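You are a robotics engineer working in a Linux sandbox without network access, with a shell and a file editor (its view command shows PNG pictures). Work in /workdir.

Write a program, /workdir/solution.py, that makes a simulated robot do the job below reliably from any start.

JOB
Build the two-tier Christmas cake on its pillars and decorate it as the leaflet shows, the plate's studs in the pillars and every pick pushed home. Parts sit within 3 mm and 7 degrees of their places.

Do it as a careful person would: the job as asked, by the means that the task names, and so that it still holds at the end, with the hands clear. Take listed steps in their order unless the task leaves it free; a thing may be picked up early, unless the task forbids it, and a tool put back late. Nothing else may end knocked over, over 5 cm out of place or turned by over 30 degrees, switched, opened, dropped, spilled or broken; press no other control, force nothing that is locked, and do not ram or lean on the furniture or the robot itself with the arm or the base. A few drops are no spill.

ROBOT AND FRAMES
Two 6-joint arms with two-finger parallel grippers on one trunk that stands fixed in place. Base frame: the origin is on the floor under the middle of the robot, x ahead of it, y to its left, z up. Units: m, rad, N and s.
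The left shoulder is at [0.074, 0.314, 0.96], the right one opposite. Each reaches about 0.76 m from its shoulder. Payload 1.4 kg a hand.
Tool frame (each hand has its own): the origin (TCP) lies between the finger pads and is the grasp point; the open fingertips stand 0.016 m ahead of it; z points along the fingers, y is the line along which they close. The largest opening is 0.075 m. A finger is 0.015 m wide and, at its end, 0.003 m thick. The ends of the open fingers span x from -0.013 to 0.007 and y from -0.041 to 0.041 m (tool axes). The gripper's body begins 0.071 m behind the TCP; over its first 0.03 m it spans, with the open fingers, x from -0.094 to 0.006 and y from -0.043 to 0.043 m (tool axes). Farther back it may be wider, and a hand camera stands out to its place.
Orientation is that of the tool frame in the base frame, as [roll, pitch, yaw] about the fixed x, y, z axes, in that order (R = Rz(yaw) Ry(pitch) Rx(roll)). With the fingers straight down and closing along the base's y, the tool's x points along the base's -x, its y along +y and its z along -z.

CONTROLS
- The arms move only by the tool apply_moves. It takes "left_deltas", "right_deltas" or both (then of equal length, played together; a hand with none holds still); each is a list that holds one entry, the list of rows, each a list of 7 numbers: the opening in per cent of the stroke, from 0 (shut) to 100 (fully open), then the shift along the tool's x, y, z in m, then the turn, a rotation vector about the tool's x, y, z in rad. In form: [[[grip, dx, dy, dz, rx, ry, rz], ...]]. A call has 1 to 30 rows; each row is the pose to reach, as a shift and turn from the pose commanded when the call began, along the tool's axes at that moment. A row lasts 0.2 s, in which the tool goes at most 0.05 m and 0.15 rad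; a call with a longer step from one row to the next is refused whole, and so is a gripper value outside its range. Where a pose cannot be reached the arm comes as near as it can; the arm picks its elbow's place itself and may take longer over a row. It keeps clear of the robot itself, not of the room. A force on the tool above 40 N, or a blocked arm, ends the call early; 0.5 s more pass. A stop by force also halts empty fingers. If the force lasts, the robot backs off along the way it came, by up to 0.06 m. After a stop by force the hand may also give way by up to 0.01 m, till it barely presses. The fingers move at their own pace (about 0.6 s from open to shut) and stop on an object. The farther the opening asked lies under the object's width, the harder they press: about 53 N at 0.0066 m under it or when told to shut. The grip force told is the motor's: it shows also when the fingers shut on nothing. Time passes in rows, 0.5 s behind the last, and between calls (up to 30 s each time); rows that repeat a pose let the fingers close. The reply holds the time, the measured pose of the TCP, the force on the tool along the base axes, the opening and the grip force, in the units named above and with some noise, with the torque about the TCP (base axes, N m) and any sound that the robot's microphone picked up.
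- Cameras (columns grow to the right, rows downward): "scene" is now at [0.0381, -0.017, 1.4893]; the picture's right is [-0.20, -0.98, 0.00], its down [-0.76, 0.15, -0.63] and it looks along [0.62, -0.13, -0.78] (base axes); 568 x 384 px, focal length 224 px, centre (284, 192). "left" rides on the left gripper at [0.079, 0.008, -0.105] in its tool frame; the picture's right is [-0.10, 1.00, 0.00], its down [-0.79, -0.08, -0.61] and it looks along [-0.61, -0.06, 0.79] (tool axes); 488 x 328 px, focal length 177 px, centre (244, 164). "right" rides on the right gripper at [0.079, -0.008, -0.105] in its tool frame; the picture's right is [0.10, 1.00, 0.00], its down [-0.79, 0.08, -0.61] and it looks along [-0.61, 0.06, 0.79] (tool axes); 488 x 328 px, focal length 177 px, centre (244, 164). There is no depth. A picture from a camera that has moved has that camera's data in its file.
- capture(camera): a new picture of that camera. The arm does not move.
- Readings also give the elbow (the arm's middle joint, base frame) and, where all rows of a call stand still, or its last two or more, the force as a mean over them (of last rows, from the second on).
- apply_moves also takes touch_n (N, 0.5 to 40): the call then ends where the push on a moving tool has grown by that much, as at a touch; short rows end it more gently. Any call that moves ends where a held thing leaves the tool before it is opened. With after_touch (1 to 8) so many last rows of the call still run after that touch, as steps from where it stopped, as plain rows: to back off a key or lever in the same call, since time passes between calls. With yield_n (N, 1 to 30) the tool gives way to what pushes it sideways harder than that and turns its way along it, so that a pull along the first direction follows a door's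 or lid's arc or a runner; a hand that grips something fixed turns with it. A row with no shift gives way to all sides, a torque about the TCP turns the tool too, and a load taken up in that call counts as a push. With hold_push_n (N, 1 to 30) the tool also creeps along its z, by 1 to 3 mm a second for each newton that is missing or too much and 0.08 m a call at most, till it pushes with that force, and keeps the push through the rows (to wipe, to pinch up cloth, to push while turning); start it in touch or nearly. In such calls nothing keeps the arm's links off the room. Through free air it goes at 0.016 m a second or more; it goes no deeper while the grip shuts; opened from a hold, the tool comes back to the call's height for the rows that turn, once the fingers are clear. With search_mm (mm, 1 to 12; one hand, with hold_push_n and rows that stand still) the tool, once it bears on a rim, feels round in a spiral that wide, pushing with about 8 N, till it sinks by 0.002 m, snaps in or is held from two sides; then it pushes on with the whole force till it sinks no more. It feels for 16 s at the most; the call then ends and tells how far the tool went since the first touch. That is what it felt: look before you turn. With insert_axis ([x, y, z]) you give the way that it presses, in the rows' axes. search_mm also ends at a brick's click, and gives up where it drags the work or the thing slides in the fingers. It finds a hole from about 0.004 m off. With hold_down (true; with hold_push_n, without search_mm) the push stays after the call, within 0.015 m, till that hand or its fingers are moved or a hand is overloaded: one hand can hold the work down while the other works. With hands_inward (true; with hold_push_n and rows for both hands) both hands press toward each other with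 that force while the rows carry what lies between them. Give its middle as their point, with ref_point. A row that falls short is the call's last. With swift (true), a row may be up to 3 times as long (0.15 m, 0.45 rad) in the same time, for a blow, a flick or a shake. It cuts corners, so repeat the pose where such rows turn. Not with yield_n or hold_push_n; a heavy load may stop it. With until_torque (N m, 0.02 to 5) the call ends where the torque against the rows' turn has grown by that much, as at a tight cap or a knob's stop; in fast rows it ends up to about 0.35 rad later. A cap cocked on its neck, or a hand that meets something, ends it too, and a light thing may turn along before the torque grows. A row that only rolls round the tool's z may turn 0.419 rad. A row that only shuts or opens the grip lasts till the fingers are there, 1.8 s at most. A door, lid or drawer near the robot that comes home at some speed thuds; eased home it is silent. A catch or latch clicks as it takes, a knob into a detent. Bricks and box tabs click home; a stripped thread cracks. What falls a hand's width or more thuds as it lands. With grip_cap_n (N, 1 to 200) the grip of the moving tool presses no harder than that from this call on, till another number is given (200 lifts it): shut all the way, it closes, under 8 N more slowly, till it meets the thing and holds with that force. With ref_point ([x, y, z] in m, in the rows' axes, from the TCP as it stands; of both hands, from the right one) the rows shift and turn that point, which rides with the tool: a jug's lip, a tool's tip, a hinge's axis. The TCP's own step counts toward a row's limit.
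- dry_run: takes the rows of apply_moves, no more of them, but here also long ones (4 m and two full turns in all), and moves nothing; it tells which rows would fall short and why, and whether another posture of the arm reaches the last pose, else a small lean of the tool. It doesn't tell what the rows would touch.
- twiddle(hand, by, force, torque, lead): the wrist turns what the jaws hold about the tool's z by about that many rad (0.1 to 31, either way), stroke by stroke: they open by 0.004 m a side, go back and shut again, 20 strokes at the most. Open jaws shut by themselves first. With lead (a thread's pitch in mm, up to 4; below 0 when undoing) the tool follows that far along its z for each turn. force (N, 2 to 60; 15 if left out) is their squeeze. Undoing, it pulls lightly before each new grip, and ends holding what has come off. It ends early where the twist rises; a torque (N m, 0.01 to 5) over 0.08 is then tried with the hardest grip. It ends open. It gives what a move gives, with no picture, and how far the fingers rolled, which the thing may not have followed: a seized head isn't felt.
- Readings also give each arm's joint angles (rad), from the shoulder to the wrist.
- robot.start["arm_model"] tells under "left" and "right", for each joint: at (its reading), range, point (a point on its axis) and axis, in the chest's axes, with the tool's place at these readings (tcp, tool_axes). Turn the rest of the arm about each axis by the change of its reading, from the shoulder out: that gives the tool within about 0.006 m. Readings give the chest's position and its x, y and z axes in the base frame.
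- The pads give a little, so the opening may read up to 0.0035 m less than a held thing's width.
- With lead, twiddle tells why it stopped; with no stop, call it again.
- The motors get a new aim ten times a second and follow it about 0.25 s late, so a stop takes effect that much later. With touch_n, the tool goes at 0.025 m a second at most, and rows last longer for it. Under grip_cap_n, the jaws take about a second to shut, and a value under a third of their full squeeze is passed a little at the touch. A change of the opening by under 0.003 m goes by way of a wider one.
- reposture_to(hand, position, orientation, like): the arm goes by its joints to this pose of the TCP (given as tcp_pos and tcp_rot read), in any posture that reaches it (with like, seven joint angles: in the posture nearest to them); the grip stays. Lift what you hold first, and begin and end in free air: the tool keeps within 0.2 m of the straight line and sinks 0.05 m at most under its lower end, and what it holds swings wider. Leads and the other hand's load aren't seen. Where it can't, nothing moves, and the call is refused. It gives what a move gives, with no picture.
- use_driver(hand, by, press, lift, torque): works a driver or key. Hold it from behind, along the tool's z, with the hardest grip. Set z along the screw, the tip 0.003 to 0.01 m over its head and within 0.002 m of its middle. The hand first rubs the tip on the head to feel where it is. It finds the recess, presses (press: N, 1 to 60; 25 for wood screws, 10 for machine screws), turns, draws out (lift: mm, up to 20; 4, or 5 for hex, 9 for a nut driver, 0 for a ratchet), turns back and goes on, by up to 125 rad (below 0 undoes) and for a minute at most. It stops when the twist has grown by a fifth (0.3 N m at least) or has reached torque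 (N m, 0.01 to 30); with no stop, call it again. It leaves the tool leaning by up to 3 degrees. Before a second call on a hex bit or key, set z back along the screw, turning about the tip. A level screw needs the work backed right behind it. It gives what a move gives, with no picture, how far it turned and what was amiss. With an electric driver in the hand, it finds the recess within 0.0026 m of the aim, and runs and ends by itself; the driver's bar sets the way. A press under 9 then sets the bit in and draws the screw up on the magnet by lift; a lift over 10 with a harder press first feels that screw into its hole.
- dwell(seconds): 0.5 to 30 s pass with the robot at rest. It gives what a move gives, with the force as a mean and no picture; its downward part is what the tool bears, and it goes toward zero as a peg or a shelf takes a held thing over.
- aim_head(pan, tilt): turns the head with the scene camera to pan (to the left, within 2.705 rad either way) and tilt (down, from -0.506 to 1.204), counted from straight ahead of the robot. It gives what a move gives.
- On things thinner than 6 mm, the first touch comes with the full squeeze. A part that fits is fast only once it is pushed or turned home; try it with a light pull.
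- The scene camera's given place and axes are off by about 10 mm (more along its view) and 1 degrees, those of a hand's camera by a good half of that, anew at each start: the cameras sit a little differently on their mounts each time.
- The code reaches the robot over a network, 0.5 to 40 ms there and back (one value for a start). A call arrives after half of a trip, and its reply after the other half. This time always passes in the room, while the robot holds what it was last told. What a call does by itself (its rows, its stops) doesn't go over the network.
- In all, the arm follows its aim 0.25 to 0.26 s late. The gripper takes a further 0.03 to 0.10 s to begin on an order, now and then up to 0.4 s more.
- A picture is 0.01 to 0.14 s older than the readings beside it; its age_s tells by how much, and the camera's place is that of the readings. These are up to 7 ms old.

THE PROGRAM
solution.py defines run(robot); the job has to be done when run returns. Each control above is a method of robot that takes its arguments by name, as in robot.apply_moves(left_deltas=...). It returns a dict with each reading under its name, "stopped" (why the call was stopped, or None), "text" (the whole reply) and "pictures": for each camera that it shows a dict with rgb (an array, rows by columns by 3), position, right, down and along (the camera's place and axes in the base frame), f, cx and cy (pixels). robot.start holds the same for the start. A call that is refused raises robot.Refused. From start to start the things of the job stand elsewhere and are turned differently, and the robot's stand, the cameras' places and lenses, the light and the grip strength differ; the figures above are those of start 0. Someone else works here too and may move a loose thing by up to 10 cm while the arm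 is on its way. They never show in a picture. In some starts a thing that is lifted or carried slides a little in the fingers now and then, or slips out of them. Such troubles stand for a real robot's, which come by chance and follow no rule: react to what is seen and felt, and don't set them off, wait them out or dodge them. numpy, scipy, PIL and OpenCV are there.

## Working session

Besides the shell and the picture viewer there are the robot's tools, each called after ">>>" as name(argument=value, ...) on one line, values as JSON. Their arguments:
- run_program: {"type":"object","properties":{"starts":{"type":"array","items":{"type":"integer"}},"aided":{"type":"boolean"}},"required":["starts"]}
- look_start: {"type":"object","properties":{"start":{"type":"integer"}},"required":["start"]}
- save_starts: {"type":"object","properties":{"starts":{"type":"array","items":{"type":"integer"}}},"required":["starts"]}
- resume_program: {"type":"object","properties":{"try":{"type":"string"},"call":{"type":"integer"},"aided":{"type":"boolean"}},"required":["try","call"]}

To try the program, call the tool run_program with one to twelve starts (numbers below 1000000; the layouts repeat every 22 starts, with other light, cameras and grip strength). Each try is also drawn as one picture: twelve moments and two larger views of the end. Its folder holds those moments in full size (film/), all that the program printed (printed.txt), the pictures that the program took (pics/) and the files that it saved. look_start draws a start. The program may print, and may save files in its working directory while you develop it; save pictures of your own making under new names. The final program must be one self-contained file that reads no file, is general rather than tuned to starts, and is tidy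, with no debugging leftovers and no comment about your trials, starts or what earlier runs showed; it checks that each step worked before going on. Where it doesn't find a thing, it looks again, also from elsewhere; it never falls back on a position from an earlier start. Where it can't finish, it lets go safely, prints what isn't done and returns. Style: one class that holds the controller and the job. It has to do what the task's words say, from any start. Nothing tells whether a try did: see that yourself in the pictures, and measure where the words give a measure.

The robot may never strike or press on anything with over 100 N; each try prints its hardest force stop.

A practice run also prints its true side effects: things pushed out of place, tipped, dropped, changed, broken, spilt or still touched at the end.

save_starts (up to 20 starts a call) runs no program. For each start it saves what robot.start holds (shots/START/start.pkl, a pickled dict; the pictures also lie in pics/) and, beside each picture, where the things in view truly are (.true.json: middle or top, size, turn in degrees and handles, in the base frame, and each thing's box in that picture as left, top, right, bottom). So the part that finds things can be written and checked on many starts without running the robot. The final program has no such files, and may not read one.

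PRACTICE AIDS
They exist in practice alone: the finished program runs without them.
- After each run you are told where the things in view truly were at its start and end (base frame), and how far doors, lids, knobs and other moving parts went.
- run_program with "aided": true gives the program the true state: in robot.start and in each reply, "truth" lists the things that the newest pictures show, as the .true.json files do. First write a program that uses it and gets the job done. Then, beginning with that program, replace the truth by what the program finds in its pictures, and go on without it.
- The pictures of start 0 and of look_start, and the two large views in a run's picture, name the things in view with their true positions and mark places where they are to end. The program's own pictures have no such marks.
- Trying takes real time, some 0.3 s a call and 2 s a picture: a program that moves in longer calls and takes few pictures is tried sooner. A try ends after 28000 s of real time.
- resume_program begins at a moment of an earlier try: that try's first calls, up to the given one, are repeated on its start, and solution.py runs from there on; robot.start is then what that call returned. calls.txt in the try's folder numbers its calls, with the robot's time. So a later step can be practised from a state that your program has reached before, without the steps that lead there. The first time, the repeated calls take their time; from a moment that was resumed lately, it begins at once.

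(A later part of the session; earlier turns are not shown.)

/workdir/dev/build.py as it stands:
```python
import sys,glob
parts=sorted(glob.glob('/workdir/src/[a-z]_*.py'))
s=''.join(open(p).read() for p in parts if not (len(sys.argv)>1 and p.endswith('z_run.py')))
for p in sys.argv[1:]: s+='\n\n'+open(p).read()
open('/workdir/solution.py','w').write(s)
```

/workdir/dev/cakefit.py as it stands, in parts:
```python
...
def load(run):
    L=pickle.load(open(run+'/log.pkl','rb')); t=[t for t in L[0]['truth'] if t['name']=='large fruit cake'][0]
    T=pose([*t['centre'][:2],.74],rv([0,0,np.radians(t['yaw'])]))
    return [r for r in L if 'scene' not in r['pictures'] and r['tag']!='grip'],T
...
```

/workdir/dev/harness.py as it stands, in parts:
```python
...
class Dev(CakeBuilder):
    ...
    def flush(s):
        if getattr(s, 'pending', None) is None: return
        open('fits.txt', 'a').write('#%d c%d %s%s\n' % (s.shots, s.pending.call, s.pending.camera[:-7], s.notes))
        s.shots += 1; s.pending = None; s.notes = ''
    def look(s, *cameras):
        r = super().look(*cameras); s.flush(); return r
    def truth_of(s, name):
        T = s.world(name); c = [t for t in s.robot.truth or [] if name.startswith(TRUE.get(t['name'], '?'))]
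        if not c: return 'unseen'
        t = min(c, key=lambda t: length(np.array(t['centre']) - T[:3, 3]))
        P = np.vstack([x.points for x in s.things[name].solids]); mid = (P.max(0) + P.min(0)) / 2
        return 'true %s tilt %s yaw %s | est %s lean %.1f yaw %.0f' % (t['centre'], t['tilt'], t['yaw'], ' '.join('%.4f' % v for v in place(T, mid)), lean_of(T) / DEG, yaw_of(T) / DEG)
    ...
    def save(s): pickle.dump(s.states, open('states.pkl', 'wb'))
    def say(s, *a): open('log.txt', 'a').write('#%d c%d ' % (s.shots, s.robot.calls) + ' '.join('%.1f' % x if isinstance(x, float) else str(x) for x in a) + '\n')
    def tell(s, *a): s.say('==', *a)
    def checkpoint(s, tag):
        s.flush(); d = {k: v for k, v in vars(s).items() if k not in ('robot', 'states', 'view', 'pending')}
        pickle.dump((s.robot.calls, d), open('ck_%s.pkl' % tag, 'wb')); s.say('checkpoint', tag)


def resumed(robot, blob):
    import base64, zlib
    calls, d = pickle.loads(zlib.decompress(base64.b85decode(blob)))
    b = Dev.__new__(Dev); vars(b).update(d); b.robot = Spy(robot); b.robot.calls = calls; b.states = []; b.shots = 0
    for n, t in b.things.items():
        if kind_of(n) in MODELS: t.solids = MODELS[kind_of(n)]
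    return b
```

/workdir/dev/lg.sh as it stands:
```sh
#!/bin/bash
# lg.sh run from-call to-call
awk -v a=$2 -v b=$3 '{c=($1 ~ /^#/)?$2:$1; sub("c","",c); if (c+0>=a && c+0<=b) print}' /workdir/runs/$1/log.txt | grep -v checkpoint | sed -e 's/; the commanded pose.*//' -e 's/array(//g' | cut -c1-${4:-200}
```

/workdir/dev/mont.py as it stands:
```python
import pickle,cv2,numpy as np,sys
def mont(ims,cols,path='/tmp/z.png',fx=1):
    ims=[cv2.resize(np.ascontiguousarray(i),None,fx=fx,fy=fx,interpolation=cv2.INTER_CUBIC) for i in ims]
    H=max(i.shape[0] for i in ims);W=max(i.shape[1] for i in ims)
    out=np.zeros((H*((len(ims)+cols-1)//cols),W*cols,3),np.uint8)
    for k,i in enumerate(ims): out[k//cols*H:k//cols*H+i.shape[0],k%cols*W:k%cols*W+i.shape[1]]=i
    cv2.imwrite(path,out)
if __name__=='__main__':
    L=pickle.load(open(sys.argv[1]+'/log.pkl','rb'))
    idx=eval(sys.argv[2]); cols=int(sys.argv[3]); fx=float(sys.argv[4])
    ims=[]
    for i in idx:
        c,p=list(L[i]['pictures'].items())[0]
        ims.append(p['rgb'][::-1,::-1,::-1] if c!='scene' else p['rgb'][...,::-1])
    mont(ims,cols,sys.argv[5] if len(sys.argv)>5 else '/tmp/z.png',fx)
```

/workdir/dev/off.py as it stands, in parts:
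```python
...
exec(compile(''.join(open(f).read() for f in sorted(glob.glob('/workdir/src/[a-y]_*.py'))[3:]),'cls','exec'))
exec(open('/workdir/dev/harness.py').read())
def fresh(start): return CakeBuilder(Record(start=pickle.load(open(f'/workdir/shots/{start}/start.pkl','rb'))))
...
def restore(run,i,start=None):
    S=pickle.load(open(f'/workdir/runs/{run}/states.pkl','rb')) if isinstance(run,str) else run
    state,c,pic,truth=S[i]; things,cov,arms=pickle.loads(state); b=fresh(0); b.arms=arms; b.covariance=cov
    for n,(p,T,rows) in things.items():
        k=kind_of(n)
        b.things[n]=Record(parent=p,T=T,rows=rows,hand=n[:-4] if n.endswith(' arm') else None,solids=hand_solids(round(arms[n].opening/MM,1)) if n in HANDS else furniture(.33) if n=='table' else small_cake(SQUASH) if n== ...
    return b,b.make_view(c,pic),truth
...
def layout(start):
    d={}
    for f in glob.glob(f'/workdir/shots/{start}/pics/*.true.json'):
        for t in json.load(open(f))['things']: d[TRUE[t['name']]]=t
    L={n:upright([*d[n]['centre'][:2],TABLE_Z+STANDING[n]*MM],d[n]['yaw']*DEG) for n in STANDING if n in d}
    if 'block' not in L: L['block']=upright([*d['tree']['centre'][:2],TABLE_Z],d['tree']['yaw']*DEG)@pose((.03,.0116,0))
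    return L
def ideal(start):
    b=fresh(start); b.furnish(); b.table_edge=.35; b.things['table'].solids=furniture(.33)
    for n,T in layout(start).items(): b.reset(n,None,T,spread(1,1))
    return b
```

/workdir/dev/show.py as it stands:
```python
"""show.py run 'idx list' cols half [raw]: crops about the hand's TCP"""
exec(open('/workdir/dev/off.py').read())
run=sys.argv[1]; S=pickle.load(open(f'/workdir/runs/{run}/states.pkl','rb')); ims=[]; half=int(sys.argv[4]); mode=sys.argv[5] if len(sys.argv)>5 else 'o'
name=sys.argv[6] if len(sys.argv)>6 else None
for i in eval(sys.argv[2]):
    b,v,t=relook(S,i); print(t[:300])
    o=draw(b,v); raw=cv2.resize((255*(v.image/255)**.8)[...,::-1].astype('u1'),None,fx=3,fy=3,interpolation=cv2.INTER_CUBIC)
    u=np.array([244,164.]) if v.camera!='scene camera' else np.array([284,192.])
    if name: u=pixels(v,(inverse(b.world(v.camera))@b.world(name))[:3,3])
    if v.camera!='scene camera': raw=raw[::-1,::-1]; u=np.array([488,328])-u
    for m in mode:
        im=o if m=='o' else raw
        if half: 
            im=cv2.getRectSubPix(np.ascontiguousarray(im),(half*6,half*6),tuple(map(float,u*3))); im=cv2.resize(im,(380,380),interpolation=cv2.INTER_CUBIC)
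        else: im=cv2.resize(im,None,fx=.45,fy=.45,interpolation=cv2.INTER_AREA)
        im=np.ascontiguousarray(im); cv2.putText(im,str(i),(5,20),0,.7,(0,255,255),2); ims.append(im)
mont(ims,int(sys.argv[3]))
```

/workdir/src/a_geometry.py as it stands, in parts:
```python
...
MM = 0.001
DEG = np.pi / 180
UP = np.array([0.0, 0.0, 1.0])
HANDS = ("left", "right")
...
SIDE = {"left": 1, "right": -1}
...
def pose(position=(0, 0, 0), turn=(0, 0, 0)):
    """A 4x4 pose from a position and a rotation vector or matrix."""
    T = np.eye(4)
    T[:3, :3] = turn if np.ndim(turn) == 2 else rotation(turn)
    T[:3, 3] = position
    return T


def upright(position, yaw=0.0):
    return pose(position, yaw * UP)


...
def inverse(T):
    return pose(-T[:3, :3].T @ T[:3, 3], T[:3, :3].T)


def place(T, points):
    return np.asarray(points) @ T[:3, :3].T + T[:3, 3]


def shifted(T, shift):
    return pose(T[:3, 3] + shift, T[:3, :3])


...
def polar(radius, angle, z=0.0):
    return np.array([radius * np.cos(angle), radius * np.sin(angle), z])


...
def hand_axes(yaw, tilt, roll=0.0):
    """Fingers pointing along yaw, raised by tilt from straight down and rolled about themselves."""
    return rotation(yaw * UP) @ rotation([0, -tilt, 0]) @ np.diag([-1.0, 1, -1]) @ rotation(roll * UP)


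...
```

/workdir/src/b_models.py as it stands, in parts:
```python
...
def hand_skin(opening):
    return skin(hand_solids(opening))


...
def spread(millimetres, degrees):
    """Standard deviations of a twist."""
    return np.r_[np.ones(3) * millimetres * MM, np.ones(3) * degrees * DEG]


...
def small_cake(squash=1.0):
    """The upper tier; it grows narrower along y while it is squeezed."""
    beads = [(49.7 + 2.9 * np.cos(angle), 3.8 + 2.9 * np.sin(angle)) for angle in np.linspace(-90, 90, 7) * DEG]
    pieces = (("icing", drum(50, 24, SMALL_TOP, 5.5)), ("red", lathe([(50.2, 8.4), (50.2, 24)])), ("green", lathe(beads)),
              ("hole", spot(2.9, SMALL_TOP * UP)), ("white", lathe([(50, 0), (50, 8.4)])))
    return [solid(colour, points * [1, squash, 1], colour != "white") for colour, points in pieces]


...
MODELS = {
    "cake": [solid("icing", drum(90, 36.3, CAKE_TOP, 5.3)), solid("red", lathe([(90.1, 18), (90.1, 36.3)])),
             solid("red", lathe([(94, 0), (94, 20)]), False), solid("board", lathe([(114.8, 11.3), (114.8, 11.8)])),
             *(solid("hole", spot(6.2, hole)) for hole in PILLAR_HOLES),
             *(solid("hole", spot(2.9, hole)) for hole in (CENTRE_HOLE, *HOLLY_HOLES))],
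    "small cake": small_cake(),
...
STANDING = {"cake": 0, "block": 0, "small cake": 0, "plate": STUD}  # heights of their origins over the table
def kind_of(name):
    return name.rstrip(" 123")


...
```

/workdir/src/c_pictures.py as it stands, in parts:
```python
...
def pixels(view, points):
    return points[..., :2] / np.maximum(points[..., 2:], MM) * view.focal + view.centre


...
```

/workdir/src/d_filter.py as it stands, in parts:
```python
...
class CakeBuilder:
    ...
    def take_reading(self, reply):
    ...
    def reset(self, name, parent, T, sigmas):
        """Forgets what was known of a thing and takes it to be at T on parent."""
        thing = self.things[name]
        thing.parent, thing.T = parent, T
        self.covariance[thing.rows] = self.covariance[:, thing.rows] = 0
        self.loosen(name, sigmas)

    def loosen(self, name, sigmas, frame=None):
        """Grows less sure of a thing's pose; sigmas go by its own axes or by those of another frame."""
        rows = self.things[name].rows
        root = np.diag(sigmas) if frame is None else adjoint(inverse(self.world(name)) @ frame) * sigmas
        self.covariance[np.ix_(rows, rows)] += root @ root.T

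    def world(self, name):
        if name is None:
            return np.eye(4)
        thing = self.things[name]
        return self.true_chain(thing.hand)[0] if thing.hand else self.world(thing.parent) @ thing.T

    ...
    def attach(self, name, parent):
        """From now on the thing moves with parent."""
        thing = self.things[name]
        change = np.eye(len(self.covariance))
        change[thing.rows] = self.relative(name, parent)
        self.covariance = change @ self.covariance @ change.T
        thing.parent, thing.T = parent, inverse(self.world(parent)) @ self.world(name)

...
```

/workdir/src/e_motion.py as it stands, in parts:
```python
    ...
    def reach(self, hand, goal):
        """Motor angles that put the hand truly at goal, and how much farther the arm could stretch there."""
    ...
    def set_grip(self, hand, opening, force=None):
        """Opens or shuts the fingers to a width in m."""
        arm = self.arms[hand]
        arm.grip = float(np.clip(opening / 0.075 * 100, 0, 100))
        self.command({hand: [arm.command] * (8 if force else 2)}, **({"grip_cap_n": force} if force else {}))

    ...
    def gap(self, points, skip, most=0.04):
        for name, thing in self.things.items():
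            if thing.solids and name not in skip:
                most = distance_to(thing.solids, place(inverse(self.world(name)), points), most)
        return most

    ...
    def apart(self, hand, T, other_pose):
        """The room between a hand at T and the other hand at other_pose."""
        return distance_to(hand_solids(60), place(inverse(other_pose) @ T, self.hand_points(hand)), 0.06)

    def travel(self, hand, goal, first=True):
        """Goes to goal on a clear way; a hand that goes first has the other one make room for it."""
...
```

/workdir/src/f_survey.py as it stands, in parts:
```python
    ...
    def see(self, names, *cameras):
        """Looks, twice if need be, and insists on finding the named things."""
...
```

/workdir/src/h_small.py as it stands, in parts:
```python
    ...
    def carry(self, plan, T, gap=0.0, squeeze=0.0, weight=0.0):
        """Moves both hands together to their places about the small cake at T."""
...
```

View /tmp/z.png

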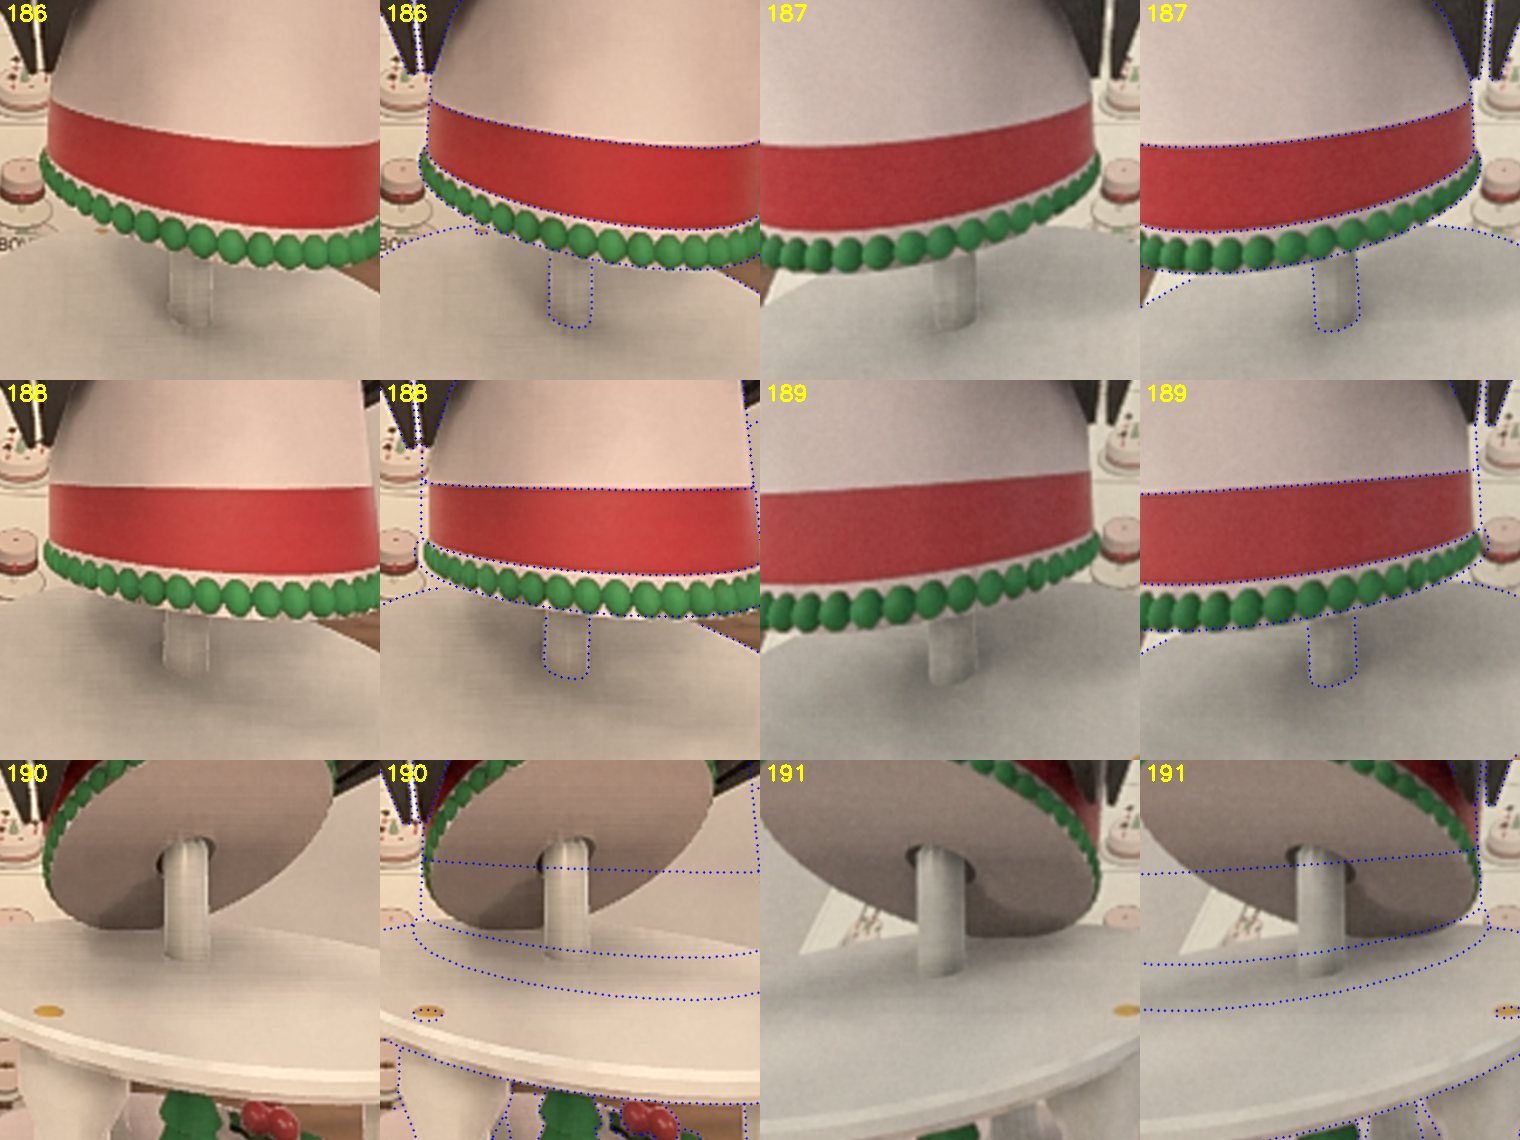

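```bash
cd /workdir; python3 dev/show.py 032_start21 '[181,182,183,184]' 2 0 r
```

```text
#181 left ALL:378/0.87/2.8 cake:246/0.93/2.6 smallcake:243/0.89/1.3 plate:39/0.85/1.9 tree:19/0.74/0.7 holly1:25/0.47/0.7! pillar1:45/0.80/0.5 pillar2:14/0.80/0.3 pillar3:9/0.56/0.2! holly1:25/0.47/0.7! pillar3:9/0.56/0.2
#182 right ALL:153/0.73/2.8 cake:51/0.68/1.6! block:37/0.65/1.2! smallcake:250/0.88/4.0 plate:33/0.55/1.5! pillar2:18/0.68/1.2! cake:52/0.95/2.4 block:36/0.67/1.2 plate:32/0.59/0.7 pillar2:19/0.67/0.3
#183 left ALL:178/0.43/2.7 smallcake:191/0.05/1.4! plate:163/0.41/0.9! holly2:10/0.80/2.1 smallcake:198/0.07/2.0! plate:163/0.40/2.9!
#184 right ALL:137/0.24/1.8 smallcake:252/0.03/1.7! plate:136/0.23/2.1! smallcake:252/0.03/1.7! plate:136/0.23/2.1!
```

View /tmp/z.png

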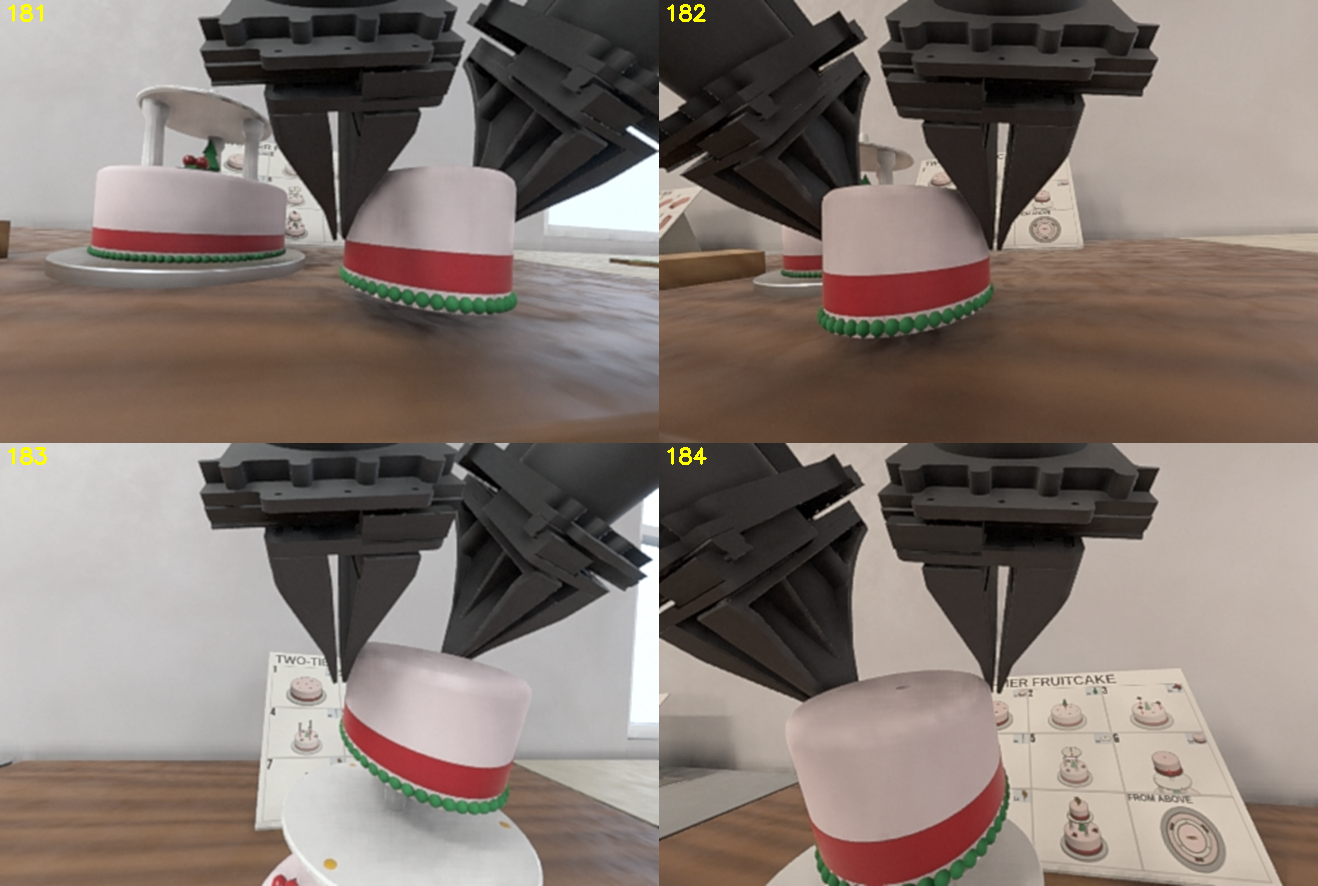

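```bash
cd /workdir; cat > /tmp/zoom.py <<'E'
exec(open('/workdir/dev/off.py').read())
ims=[]
for run,idx in (('032_start17',[190,191,192,193]),('032_start5',[206,207,208,209]),('032_start12',[201,202,203,204])):
    S=pickle.load(open(f'/workdir/runs/{run}/states.pkl','rb'))
    for i in idx:
        b,v,t=restore(S,i)
        u=pixels(v,place(inverse(b.world(v.camera))@b.world('plate'),[0,0,.033]))
        im=cv2.getRectSubPix((255*np.clip(v.image/200,0,1)**.7)[...,::-1].astype('u1'),(56,56),tuple(map(float,u)))[::-1,::-1]
        im=cv2.resize(np.ascontiguousarray(im),(380,380),interpolation=cv2.INTER_CUBIC); cv2.putText(im,f'{run[4:]} {i}',(5,20),0,.6,(0,255,255),2); ims.append(im)
        print(run,i,[(x['centre'],x['tilt'],x.get('size')) for x in t if 'small' in x['name'] or 'plate' in x['name']])
mont(ims,4)
E
python3 /tmp/zoom.py
```

```text
032_start17 190 [([0.595, -0.07, 0.912], 0, [0.136, 0.136, 0.047]), ([0.613, -0.07, 0.954], 35, [0.1, 0.1, 0.06])]
032_start17 191 [([0.595, -0.07, 0.912], 0, [0.136, 0.136, 0.047]), ([0.613, -0.07, 0.954], 35, [0.1, 0.1, 0.06])]
032_start17 192 [([0.595, -0.07, 0.912], 0, [0.136, 0.136, 0.047]), ([0.613, -0.07, 0.954], 35, [0.1, 0.1, 0.06])]
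032_start17 193 [([0.595, -0.07, 0.912], 0, [0.136, 0.136, 0.047]), ([0.613, -0.07, 0.954], 35, [0.1, 0.1, 0.06])]
032_start5 206 [([0.563, -0.053, 0.912], 0, [0.136, 0.136, 0.047]), ([0.573, -0.052, 0.958], 19, [0.1, 0.1, 0.06])]
032_start5 207 [([0.563, -0.053, 0.912], 0, [0.136, 0.136, 0.047]), ([0.573, -0.052, 0.958], 19, [0.1, 0.1, 0.06])]
032_start5 208 [([0.563, -0.051, 0.913], 0, [0.136, 0.136, 0.047]), ([0.58, -0.051, 0.954], 33, [0.1, 0.1, 0.06])]
032_start5 209 [([0.563, -0.051, 0.913], 0, [0.136, 0.136, 0.047]), ([0.58, -0.051, 0.954], 33, [0.1, 0.1, 0.06])]
032_start12 201 [([0.616, -0.04, 0.913], 0, [0.136, 0.136, 0.047]), ([0.632, -0.039, 0.955], 34, [0.1, 0.1, 0.06])]
032_start12 202 [([0.616, -0.04, 0.913], 0, [0.136, 0.136, 0.047]), ([0.632, -0.039, 0.955], 34, [0.1, 0.1, 0.06])]
032_start12 203 [([0.616, -0.04, 0.912], 0, [0.136, 0.136, 0.047]), ([0.633, -0.039, 0.954], 34, [0.1, 0.1, 0.06])]
032_start12 204 [([0.616, -0.04, 0.912], 0, [0.136, 0.136, 0.047]), ([0.633, -0.039, 0.954], 34, [0.1, 0.1, 0.06])]
```

View /tmp/z.png

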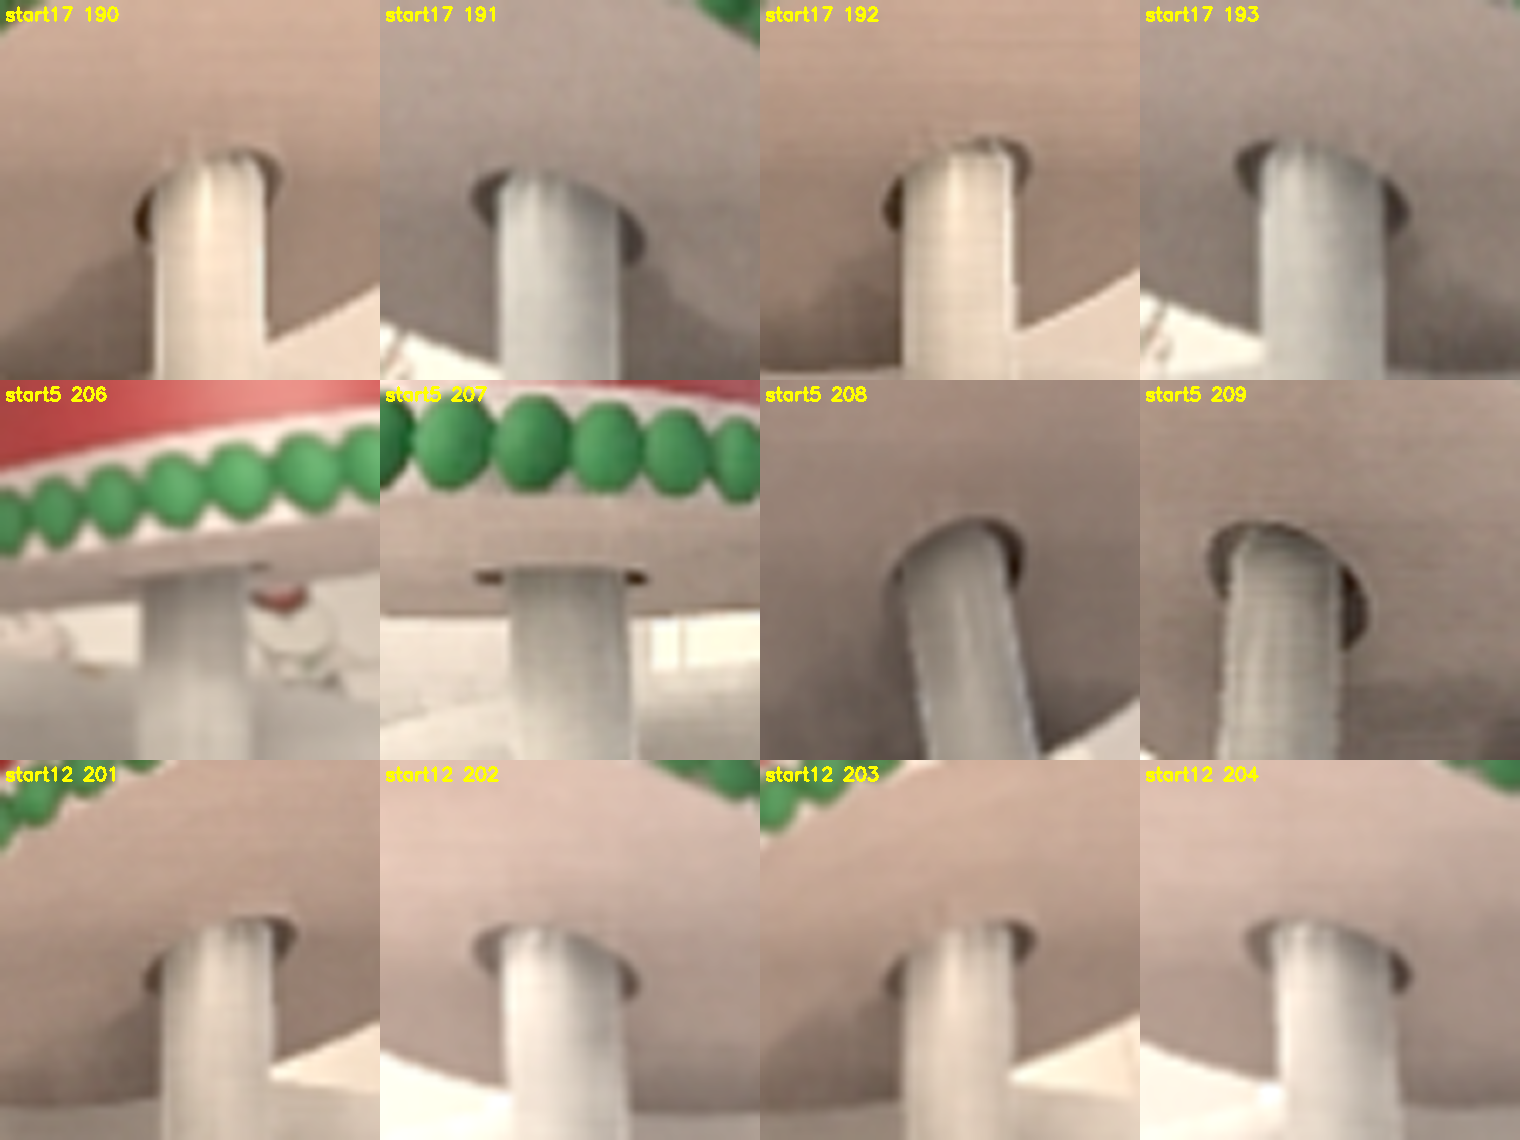

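```bash
cd /workdir; cat > /tmp/vgrip.py <<'E'
exec(open('/workdir/dev/off.py').read())
b=ideal(0); a=b.arms['left']; print(a.limits.T, a.points.round(3), a.axes.round(2), a.home, sep='\n')
def vee(hand,tilt,delta,w=.064,gap=0,h=.03):
    side=SIDE[hand]; yaw=-side*(np.pi/2-delta)
    axes=hand_axes(yaw,tilt)
    u=np.sqrt(.047**2-(w/2)**2)+gap
    return pose(polar(-u,yaw,h)-axes@[-.0039,0,.016],axes)
cakes=[layout(s)['cake'][:3,3] for s in range(22) if 'cake' in layout(s)]
print(np.array(cakes)[:,:2].round(3).T*1000)
np.set_printoptions(formatter={'float': lambda x: '%4.0f' % x})
for tilt in (45,50,55,60,70):
  for delta in (0,10,20,30):
    out=[]
    for c in cakes:
        best=-1
        for yaw in np.arange(-40,41,10):
            sp=min(b.reach(h,upright([c[0],c[1],z],yaw*DEG)@vee(h,tilt*DEG,delta*DEG))[1] for h in HANDS for z in (.902,.955))
            best=max(best,sp)
        out.append(max(best*1e3,-1))
    print(tilt,delta,np.array(out))
E
python3 /tmp/vgrip.py
```

```text
[[-2.6 -1.5 0.0 -1.5 0.0 -2.1]
 [3.0 2.1 3.1 1.5 3.1 2.1]]
[[0.1 0.3 0.9]
 [0.1 0.3 1.0]
 [0.1 0.3 1.2]
 [0.3 0.5 1.2]
 [0.3 0.5 1.2]
 [0.3 0.5 1.1]]
[[0.0 0.0 -1.0]
 [-0.7 0.7 0.0]
 [-0.7 0.7 0.0]
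 [-0.7 0.7 0.0]
 [0.7 0.7 -0.0]
 [0.0 -0.0 1.0]]
[-0.8 0.1 1.7 1.4 1.6 -0.8]
[[570.0 556.0 598.0 551.0 539.0 564.0 617.0 538.0 568.0 575.0 577.0 543.0 618.0 627.0 541.0 550.0 541.0 596.0 594.0 555.0 617.0 601.0]
 [27.0 -41.0 -34.0 -42.0 -44.0 -54.0 -50.0 -15.0 -75.0 -53.0 8.0 -44.0 -38.0 15.0 -16.0 -26.0 -41.0 -71.0 -33.0 -25.0 -16.0 -55.0]]
45 0 [-1 -1 -1 -1 -1 -1 -1 -1 -1 -1 -1 -1 -1 -1 -1 -1 -1 -1 -1 -1 -1 -1]
45 10 [  -1   -1   -1   -1    8   -1   -1   16   -1   -1   -1    5   -1   -1   14    4    7   -1   -1   -1   -1   -1]
45 20 [  11   18   -1   22   31    8   -1   41    3   -1   10   28   -1   -1   38   28   31   -1   -1   24   -1   -1]
45 30 [  31   38    5   43   53   33   -1   60   26   23   31   50   -1   -1   58   47   51    6    9   43   -1    1]
50 0 [-1 -1 -1 -1 -1 -1 -1 -1 -1 -1 -1 -1 -1 -1 -1 -1 -1 -1 -1 -1 -1 -1]
50 10 [   1   10   -1   14   24   -1   -1   31   -1   -1   -1   20   -1   -1   28   19   23   -1   -1   14   -1   -1]
50 20 [  29   36    3   40   50   26   -1   59   15   17   27   46   -1   -1   56   46   49   -1    7   42   -1   -1]
50 30 [  50   57   25   61   69   49    4   80   47   39   50   66    7    6   77   67   69   22   29   63   14   16]
55 0 [  -1   -1   -1   -1    4   -1   -1   10   -1   -1   -1    1   -1   -1    7   -1    3   -1   -1   -1   -1   -1]
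55 10 [  16   25   -1   29   39   15   -1   46    6    6   13   36   -1   -1   43   34   38   -1   -1   30   -1   -1]
55 20 [  46   55   20   58   68   44   -1   77   34   35   45   65    2   -1   74   64   67   11   24   60    8   12]
55 30 [  70   77   44   80   89   66   23  100   62   57   69   86   26   25   97   87   89   37   48   83   33   35]
60 0 [  -1    2   -1    6   17   -1   -1   21   -1   -1   -1   13   -1   -1   18    9   16   -1   -1    5   -1   -1]
60 10 [  31   41    5   45   56   31   -1   62   22   22   28   52   -1   -1   59   49   54   -1    9   45   -1   -1]
60 20 [  64   72   38   76   86   62   17   94   52   53   62   83   19   16   92   82   85   29   41   77   25   30]
60 30 [  89   96   63  100  109   85   42  119   77   76   88  106   45   43  116  106  108   52   67  102   52   54]
70 0 [  12   23   -1   28   39   12   -1   45    3    2    8   35   -1   -1   42   32   38   -1   -1   27   -1   -1]
70 10 [  63   74   36   78   88   64   16   94   55   54   59   85   17   11   91   82   87   31   40   77   20   30]
70 20 [  98  107   71  111  121   97   50  130   86   87   96  118   52   49  127  116  120   63   75  112   58   63]
70 30 [ 125  133   98  137  146  121   77  156  110  112  124  143   80   78  153  143  145   88  102  139   87   89]
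```

```bash
cd /workdir; cat > /tmp/vgrip2.py <<'E'
exec(open('/workdir/dev/off.py').read())
def vee(hand,tilt,delta,w=.066,gap=0,h=.034):
    side=SIDE[hand]; yaw=-side*(np.pi/2-delta)
    axes=hand_axes(yaw,tilt)
    u=np.sqrt(.047**2-(w/2)**2)+gap
    return pose(polar(-u,yaw,h)-axes@[-.0039,0,.016],axes)
np.set_printoptions(formatter={'float': lambda x: '%4.0f' % x})
b=ideal(8)
print({n:(b.world(n)[:2,3]*1e3) for n in STANDING})
b.things['plate'].solids=()
for tilt,delta in ((55,15),(55,20),(50,20)):
    print(tilt,delta,'apart',b.apart('left',vee('left',tilt*DEG,delta*DEG),vee('right',tilt*DEG,delta*DEG))*1e3)
    for x in (.42,.45,.48,.52,.56):
        row=[]
        for y in np.arange(-.35,-.13,.03):
            best=(-1,0,0)
            for yaw in np.arange(-60,41,10):
                Ts={h:upright([x,y,z],yaw*DEG)@vee(h,tilt*DEG,delta*DEG,gap=.015) for h in HANDS for z in (.74,)}
                sp=min(b.reach(h,shifted(Ts[h],z*UP))[1] for h in HANDS for z in (0,.1,.22))
                if sp<0: continue
                room=min(b.gap(place(Ts[h],hand_skin(66)),('small cake',*HANDS)) for h in HANDS)
                if room>.004 and sp*1e3>best[0]: best=(sp*1e3,yaw,room*1e3)
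            row.append('%3.0f/%3d/%2.0f'%best)
        print(x,'  '.join(row))
E
python3 /tmp/vgrip2.py; python3 - <<'E'
exec(open('/workdir/dev/off.py').read())
for s in range(22):
    L=layout(s); print(s,{n:(T[:2,3]*1e3).round().astype(int).tolist() for n,T in L.items()})
E
```

```text
{'cake': array([ 568,  -75]), 'block': array([ 557,  253]), 'small cake': array([ 632, -303]), 'plate': array([ 470, -360])}
55 15 apart 28.041825156338394
0.42  -1/  0/ 0   -1/  0/ 0    2/-10/19   40/  0/19   60/  0/19   91/ 10/19  106/ 10/19  115/ 10/19
0.45  -1/  0/ 0   -1/  0/ 0   -1/  0/ 0   22/  0/17   41/  0/ 5   -1/  0/ 0   82/ 10/13   92/  0/ 5
0.48  -1/  0/ 0   -1/  0/ 0   -1/  0/ 0   -1/  0/ 0   -1/  0/ 0   -1/  0/ 0   -1/  0/ 0   -1/  0/ 0
0.52  -1/  0/ 0   -1/  0/ 0   -1/  0/ 0   -1/  0/ 0   -1/  0/ 0   -1/  0/ 0   -1/  0/ 0   -1/  0/ 0
0.56  -1/  0/ 0   -1/  0/ 0   -1/  0/ 0   -1/  0/ 0   -1/  0/ 0   -1/  0/ 0   -1/  0/ 0   -1/  0/ 0
55 20 apart 17.718588676265703
0.42  -1/  0/ 0   -1/  0/ 0   25/  0/19   46/  0/19   74/ 10/19   95/ 10/19  114/ 10/19  133/ 10/19
0.45  -1/  0/ 0   -1/  0/ 0    8/  0/19   29/  0/19   58/ 10/19   78/ 10/14   97/ 10/13  112/ 10/13
0.48  -1/  0/ 0   -1/  0/ 0   -1/  0/ 0   -1/  0/ 0   -1/  0/ 0   -1/  0/ 0   -1/  0/ 0   -1/  0/ 0
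0.52  -1/  0/ 0   -1/  0/ 0   -1/  0/ 0   -1/  0/ 0   -1/  0/ 0   -1/  0/ 0   -1/  0/ 0   -1/  0/ 0
0.56  -1/  0/ 0   -1/  0/ 0   -1/  0/ 0   -1/  0/ 0   -1/  0/ 0   -1/  0/ 0   -1/  0/ 0   -1/  0/ 0
50 20 apart 9.230761044722362
0.42  -1/  0/ 0   -1/  0/ 0    4/  0/26   25/  0/26   52/ 10/26   73/ 10/26   93/ 10/26  111/ 10/26
0.45  -1/  0/ 0   -1/  0/ 0   -1/  0/ 0    8/  0/26   36/ 10/26   56/ 10/14   75/ 10/14   93/ 10/14
0.48  -1/  0/ 0   -1/  0/ 0   -1/  0/ 0   -1/  0/ 0   -1/  0/ 0   -1/  0/ 0   -1/  0/ 0   -1/  0/ 0
0.52  -1/  0/ 0   -1/  0/ 0   -1/  0/ 0   -1/  0/ 0   -1/  0/ 0   -1/  0/ 0   -1/  0/ 0   -1/  0/ 0
0.56  -1/  0/ 0   -1/  0/ 0   -1/  0/ 0   -1/  0/ 0   -1/  0/ 0   -1/  0/ 0   -1/  0/ 0   -1/  0/ 0
0 {'cake': [570, 27], 'block': [463, 288], 'small cake': [585, -183], 'plate': [474, -340]}
1 {'cake': [556, -41], 'block': [517, 257], 'small cake': [633, -276], 'plate': [472, -405]}
2 {'cake': [598, -34], 'block': [547, 261], 'small cake': [717, -264], 'plate': [466, -339]}
3 {'cake': [551, -42], 'block': [512, 249], 'small cake': [671, -292], 'plate': [488, -303]}
4 {'cake': [539, -44], 'block': [537, 243], 'small cake': [679, -271], 'plate': [541, -447]}
5 {'cake': [564, -54], 'block': [512, 258], 'small cake': [627, -300], 'plate': [463, -410]}
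6 {'cake': [617, -50], 'small cake': [660, -263], 'plate': [483, -381], 'block': [548, 193]}
7 {'cake': [538, -15], 'block': [528, 252], 'small cake': [679, -235], 'plate': [478, -338]}
8 {'cake': [568, -75], 'small cake': [632, -303], 'plate': [470, -360], 'block': [557, 253]}
9 {'cake': [575, -53], 'small cake': [664, -270], 'plate': [531, -439], 'block': [561, 224]}
10 {'cake': [577, 8], 'block': [515, 269], 'small cake': [640, -240], 'plate': [477, -314]}
11 {'cake': [543, -44], 'block': [540, 246], 'small cake': [674, -285], 'plate': [525, -454]}
12 {'cake': [618, -38], 'small cake': [603, -243], 'plate': [519, -444], 'block': [562, 253]}
13 {'cake': [627, 15], 'block': [508, 289], 'small cake': [661, -222], 'plate': [476, -385]}
14 {'cake': [541, -16], 'block': [540, 269], 'small cake': [476, -247], 'plate': [526, -436]}
15 {'cake': [550, -26], 'block': [547, 231], 'small cake': [693, -277], 'plate': [528, -431]}
16 {'cake': [541, -41], 'block': [533, 242], 'small cake': [698, -271], 'plate': [473, -371]}
17 {'cake': [596, -71], 'small cake': [647, -292], 'plate': [542, -444], 'block': [549, 196]}
18 {'cake': [594, -33], 'block': [512, 251], 'small cake': [650, -253], 'plate': [528, -443]}
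19 {'cake': [555, -25], 'small cake': [698, -244], 'plate': [521, -290], 'block': [531, 254]}
20 {'cake': [617, -16], 'block': [532, 263], 'small cake': [532, -236], 'plate': [564, -409]}
21 {'cake': [601, -55], 'block': [522, 232], 'small cake': [687, -287], 'plate': [531, -418]}
```

```bash
cd /workdir; cat > dev/blob.py <<'E'
"""blob.py run tag [state index] -> /tmp/blob.py; prints the call to resume from"""
import sys,pickle,zlib,base64,re
calls,d=pickle.load(open(f'/workdir/runs/{sys.argv[1]}/ck_{sys.argv[2]}.pkl','rb'))
if len(sys.argv)>3:
    i=int(sys.argv[3]); S=pickle.load(open(f'/workdir/runs/{sys.argv[1]}/states.pkl','rb'))
    things,d['covariance'],d['arms']=pickle.loads(S[i][0])
    for n,(p,T,rows) in things.items(): d['things'][n].parent,d['things'][n].T=p,T
    L=open(f'/workdir/runs/{sys.argv[1]}/fits.txt').read().splitlines(); calls=int(L[i].split()[1][1:]); print(L[i][:60])
    while i+1<len(L) and int(L[i+1].split()[1][1:])==calls+1: i+=1; calls+=1
for n,t in d['things'].items():
    if n!='table' and t.solids: t.solids=()
for a in d['arms'].values(): a.opening=None
d['reading']={}
open('/tmp/blob.py','w').write('BLOB=%r\n'%base64.b85encode(zlib.compress(pickle.dumps((calls,d))))); print('call',calls)
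E
python3 - <<'E'
s=open('/workdir/dev/harness.py').read()
s=s.replace("""        if kind_of(n) in MODELS: t.solids = MODELS[kind_of(n)]
    return b""","""        if kind_of(n) in MODELS: t.solids = MODELS[kind_of(n)]
    b.take_reading(robot.start)
    return b""")
open('/workdir/dev/harness.py','w').write(s)
E
python3 dev/blob.py 032_start17 small 173; cat /tmp/t7.py; sed -n 612,622p runs/032_start17/calls.txt | cut -c1-150; ls -la /tmp/blob.py
```

```text
#173 c618 right right:132/0.79/0.3 ALL:432/0.81/1.6 cake:52/
call 618
def run(robot):
    b = Dev(robot)
    try:
        b.build()
    except Trouble as e:
        b.tell('GAVE UP', e, b.reading['time'])
    finally:
        b.flush(); b.save()
612 815.8 s apply_moves
613 819.1 s apply_moves
614 822.1 s apply_moves
615 825.6 s apply_moves
616 832.7 s apply_moves
617 835.0 s apply_moves
618 835.0 s capture
619 845.7 s apply_moves
620 848.9 s apply_moves
621 848.9 s capture
622 852.3 s apply_moves
-rw-r--r-- 1 agent agent 131748 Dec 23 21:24 /tmp/blob.py
```

```bash
cd /workdir; cat > /tmp/v1.py <<'E'
class V(Dev):
    W=.066; DELTA=20*DEG
    def pinch(s,hand,tilt,gap=0.0):
        side=SIDE[hand]; yaw=-side*(np.pi/2-s.DELTA); axes=hand_axes(yaw,tilt)
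        u=np.sqrt(.047**2-(s.W/2)**2)
        return pose(polar(-u,yaw,.032)+[0,side*gap,0]-axes@[-.0039,0,.016],axes)
    def note(s,tag):
        s.loosen('small cake',spread(2,2)); f=s.look(*HANDS); C=s.world('small cake')
        s.say(tag,'small cake' in f,*[(place(inverse(C)@s.world(h),[-.0039,0,.016])*1e3,s.reading[h+'_force'],round(s.reading[h+'_opening']*1e3,1)) for h in HANDS],s.truth_of('small cake'),s.reading['time'])

def run(robot):
    b=resumed(robot,BLOB); b.__class__=V; name='small cake'
    try:
        b.see([name],'right')
        plan=Record(tilt=55*DEG,first=5*DEG,last=0)
        src=lambda: upright(b.world(name)[:3,3],plan.first)
        for hand in HANDS[::-1]:
            b.set_grip(hand,b.W)
            b.travel(hand,shifted(src(),0.06*UP)@b.pinch(hand,plan.tilt,0.04),False)
            b.see([name],hand)
        b.carry(plan,src(),0.025); b.note('near')
        start=src()
        b.carry(plan,start,0.012); b.note('near')
        b.checkpoint('near')
        b.carry(plan,start,0,6.0); b.note('squeezed')
        b.reset(name,'right',inverse(b.world('right'))@shifted(start,-3*MM*UP),spread(4,3))
        b.things[name].solids=small_cake(.9)
        b.carry(plan,shifted(start,.025*UP),0,6.0,5.0); b.note('lifted')
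        b.take_reading(b.robot.dwell(seconds=10)); b.note('dwelt')
        b.carry(plan,shifted(start,.008*UP),0,6.0,0.0); b.note('down')
        b.things[name].solids=MODELS[name]; b.attach(name,None)
        b.carry(plan,start,0.025); b.note('free')
    except Trouble as e:
        b.tell('GAVE UP',e)
    finally:
        b.flush(); b.save()
E
python3 dev/build.py dev/harness.py /tmp/blob.py /tmp/v1.py
```

```text
(no output)
```

>>> resume_program(try="032_start17", call=618, aided=true)

```text
start 17: the program ran to its end; ended at 889 s after 30 calls; force stops 0; side effects: tc upper is still touched; picture: runs/033_start17/film.png
truly, at the start (base frame, m): large fruit cake middle [0.596, -0.071, 0.783], turned -83.0 degrees; cake pillar middle [0.622, 0.253, 0.817], turned -92.0 degrees; holly pick middle [0.474, 0.254, 0.773], turned -92.0 degrees; cake pillar middle [0.619, 0.193, 0.817], turned -92.0 degrees; holly pick middle [0.471, 0.196, 0.773], turned -52.0 degrees; cake pillar middle [0.617, 0.133, 0.817], turned -92.0 degrees; holly pick middle [0.467, 0.137, 0.773], turned -12.0 degrees; sugar fir tree middle [0.538, 0.226, 0.792], turned -92.0 degrees; separator plate middle [0.542, -0.444, 0.763], turned -88.0 degrees; small fruit cake middle [0.647, -0.292, 0.77], turned -81.0 degrees; snowflake topper middle [0.536, 0.156, 0.789], turned -92.0 degrees
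truly, at the end (base frame, m): large fruit cake middle [0.596, -0.071, 0.783], turned -83.0 degrees; cake pillar middle [0.576, -0.119, 0.825], turned -128.0 degrees; cake pillar middle [0.564, -0.029, 0.825], turned -112.0 degrees; holly pick middle [0.641, -0.125, 0.824], turned -73.0 degrees; holly pick middle [0.528, -0.076, 0.824], turned -2.0 degrees; separator plate middle [0.597, -0.07, 0.912], turned -83.0 degrees; small fruit cake middle [0.443, -0.206, 0.764], turned -74.0 degrees; pillar block middle [0.549, 0.196, 0.758], turned -92.0 degrees
```

```bash
cd /workdir; dev/lg.sh 033_start17 0 2000 280; cut -c1-200 runs/033_start17/fits.txt | grep -o "^#[0-9]* c[0-9]* [a-z]*\|smallcake[^ ]*" | tr '\n' ' '; python3 dev/show.py 033_start17 '[5,6,7,8,9,10]' 2 0 r >/dev/null
```

```text
#3 c628 carry [438.0 -232.0 740.2] 0.0 0.0 ([-2.1, 1.0, -3.3]), [-0.1, 1.0, 0.2]) ([1.7, -0.2, 1.7]), [-0.9, 1.3, 1.1])
#5 c630 near True ([-14.0, 56.8, 31.1]), [-0.1, 1.0, 0.2], 66.1) ([-7.1, -58.0, 30.8]), [-0.9, 1.3, 1.1], 65.9) true [0.44, -0.226, 0.77] tilt 0 yaw -83.0 | est 0.4377 -0.2320 0.7709 lean 0.5 yaw 0 861.3
#5 c631 carry [437.4 -231.9 740.8] 0.0 0.0 ([-0.5, 0.7, -2.7]), [-2.1, 2.4, 0.3]) ([1.9, -0.7, 1.4]), [1.2, -0.9, -1.3])
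#7 c633 near True ([-14.8, 42.9, 32.3]), [-2.1, 2.4, 0.3], 66.1) ([-9.5, -44.9, 30.5]), [1.2, -0.9, -1.3], 65.9) true [0.44, -0.226, 0.77] tilt 0 yaw -83.0 | est 0.4375 -0.2317 0.7710 lean 0.4 yaw -0 864.6
#7 c634 carry [437.4 -231.9 740.8] 0 6.0 ([0.8, 4.3, -4.9]), [-2.6, 7.9, 1.3]) ([0.4, -3.4, 0.6]), [2.1, -6.4, -0.6])
#9 c636 squeezed True ([-17.3, 34.3, 32.3]), [-2.6, 7.9, 1.3], 65.9) ([-11.3, -28.2, 31.0]), [2.1, -6.4, -0.6], 66.2) true [0.443, -0.225, 0.77] tilt 0 yaw -79.0 | est 0.4407 -0.2353 0.7718 lean 0.1 yaw 1 867.7
#9 c637 carry [437.4 -231.9 765.8] 0 6.0 ([-2.5, 7.4, -8.9]), [-0.3, 5.7, -1.3]) ([-0.2, -4.3, -1.6]), [2.2, -5.4, -0.7])
#11 c639 lifted True ([-12.6, 27.5, 61.3]), [-0.3, 5.7, -1.3], 65.7) ([-14.1, -28.0, 58.8]), [2.2, -5.4, -0.7], 66.1) true [0.443, -0.226, 0.77] tilt 0 yaw -73.0 | est 0.4404 -0.2323 0.7710 lean 0.1 yaw 6 871.1
#13 c642 dwelt True ([-11.0, 20.4, 67.6]), [-0.4, 5.5, 0.1], 65.7) ([-12.8, -28.5, 62.1]), [1.0, -6.8, -0.3], 66.1) true [0.442, -0.224, 0.77] tilt 1 yaw -74.0 | est 0.4395 -0.2294 0.7707 lean 0.3 yaw 5 882.0
#13 c643 carry [437.4 -231.9 748.8] 0 6.0 ([-2.3, 22.2, -26.1]), [-1.9, 1.8, 1.8]) ([1.1, -14.4, -8.4]), [-1.3, -1.7, 2.9])
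#15 c645 down True ([-20.6, -4.4, 69.5]), [-1.9, 1.8, 1.8], 65.5) ([-21.8, -31.1, 53.5]), [-1.3, -1.7, 2.9], 66.1) true [0.442, -0.209, 0.768] tilt 3 yaw -73.0 | est 0.4420 -0.2147 0.7675 lean 0.8 yaw 13 885.4
#15 c646 carry [437.4 -231.9 740.8] 0.0 0.0 ([-9.5, 19.7, -25.8]), [-0.8, -0.3, 6.0]) ([2.7, -4.8, -0.5]), [-0.3, 1.4, 1.2])
#17 c648 free False ([-7.4, 20.4, 63.2]), [-0.8, -0.3, 6.0], 65.5) ([-22.9, -62.8, 34.2]), [-0.3, 1.4, 1.2], 65.9) true [0.443, -0.206, 0.764] tilt 3 yaw -74.0 | est 0.4402 -0.2182 0.7681 lean 2.1 yaw 11 889.1
#0 c619 right smallcake:234/0.89/1.1 #1 c623 right smallcake:198/0.91/1.2 #2 c627 left smallcake:198/0.73/1.9 #3 c629 left smallcake:173/0.93/0.4 #4 c630 right smallcake:169/0.91/1.4 #5 c632 left smallcake:171/0.95/0.4 #6 c633 right smallcake:167/0.94/1.4 #7 c635 left smallcake:185/0.83/2.7 #8 c636 right smallcake:193/0.79/7.7! smallcake:193/0.79/7.7! #9 c638 left smallcake:223/0.88/5.1 #10 c639 right smallcake:223/0.86/3.3 #11 c641 left smallcake:244/0.84/1.9 #12 c642 right smallcake:223/0.87/1.4 #13 c644 left smallcake:312/0.67/5.9! smallcake:312/0.67/5.9 #14 c645 right smallcake:205/0.77/3.8 #15 c647 left smallcake:182/0.46/3.8! smallcake:182/0.46/3.8! #16 c648 right smallcake:120/0.36/1.1! smallcake:154/0.36/2.7! 
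```

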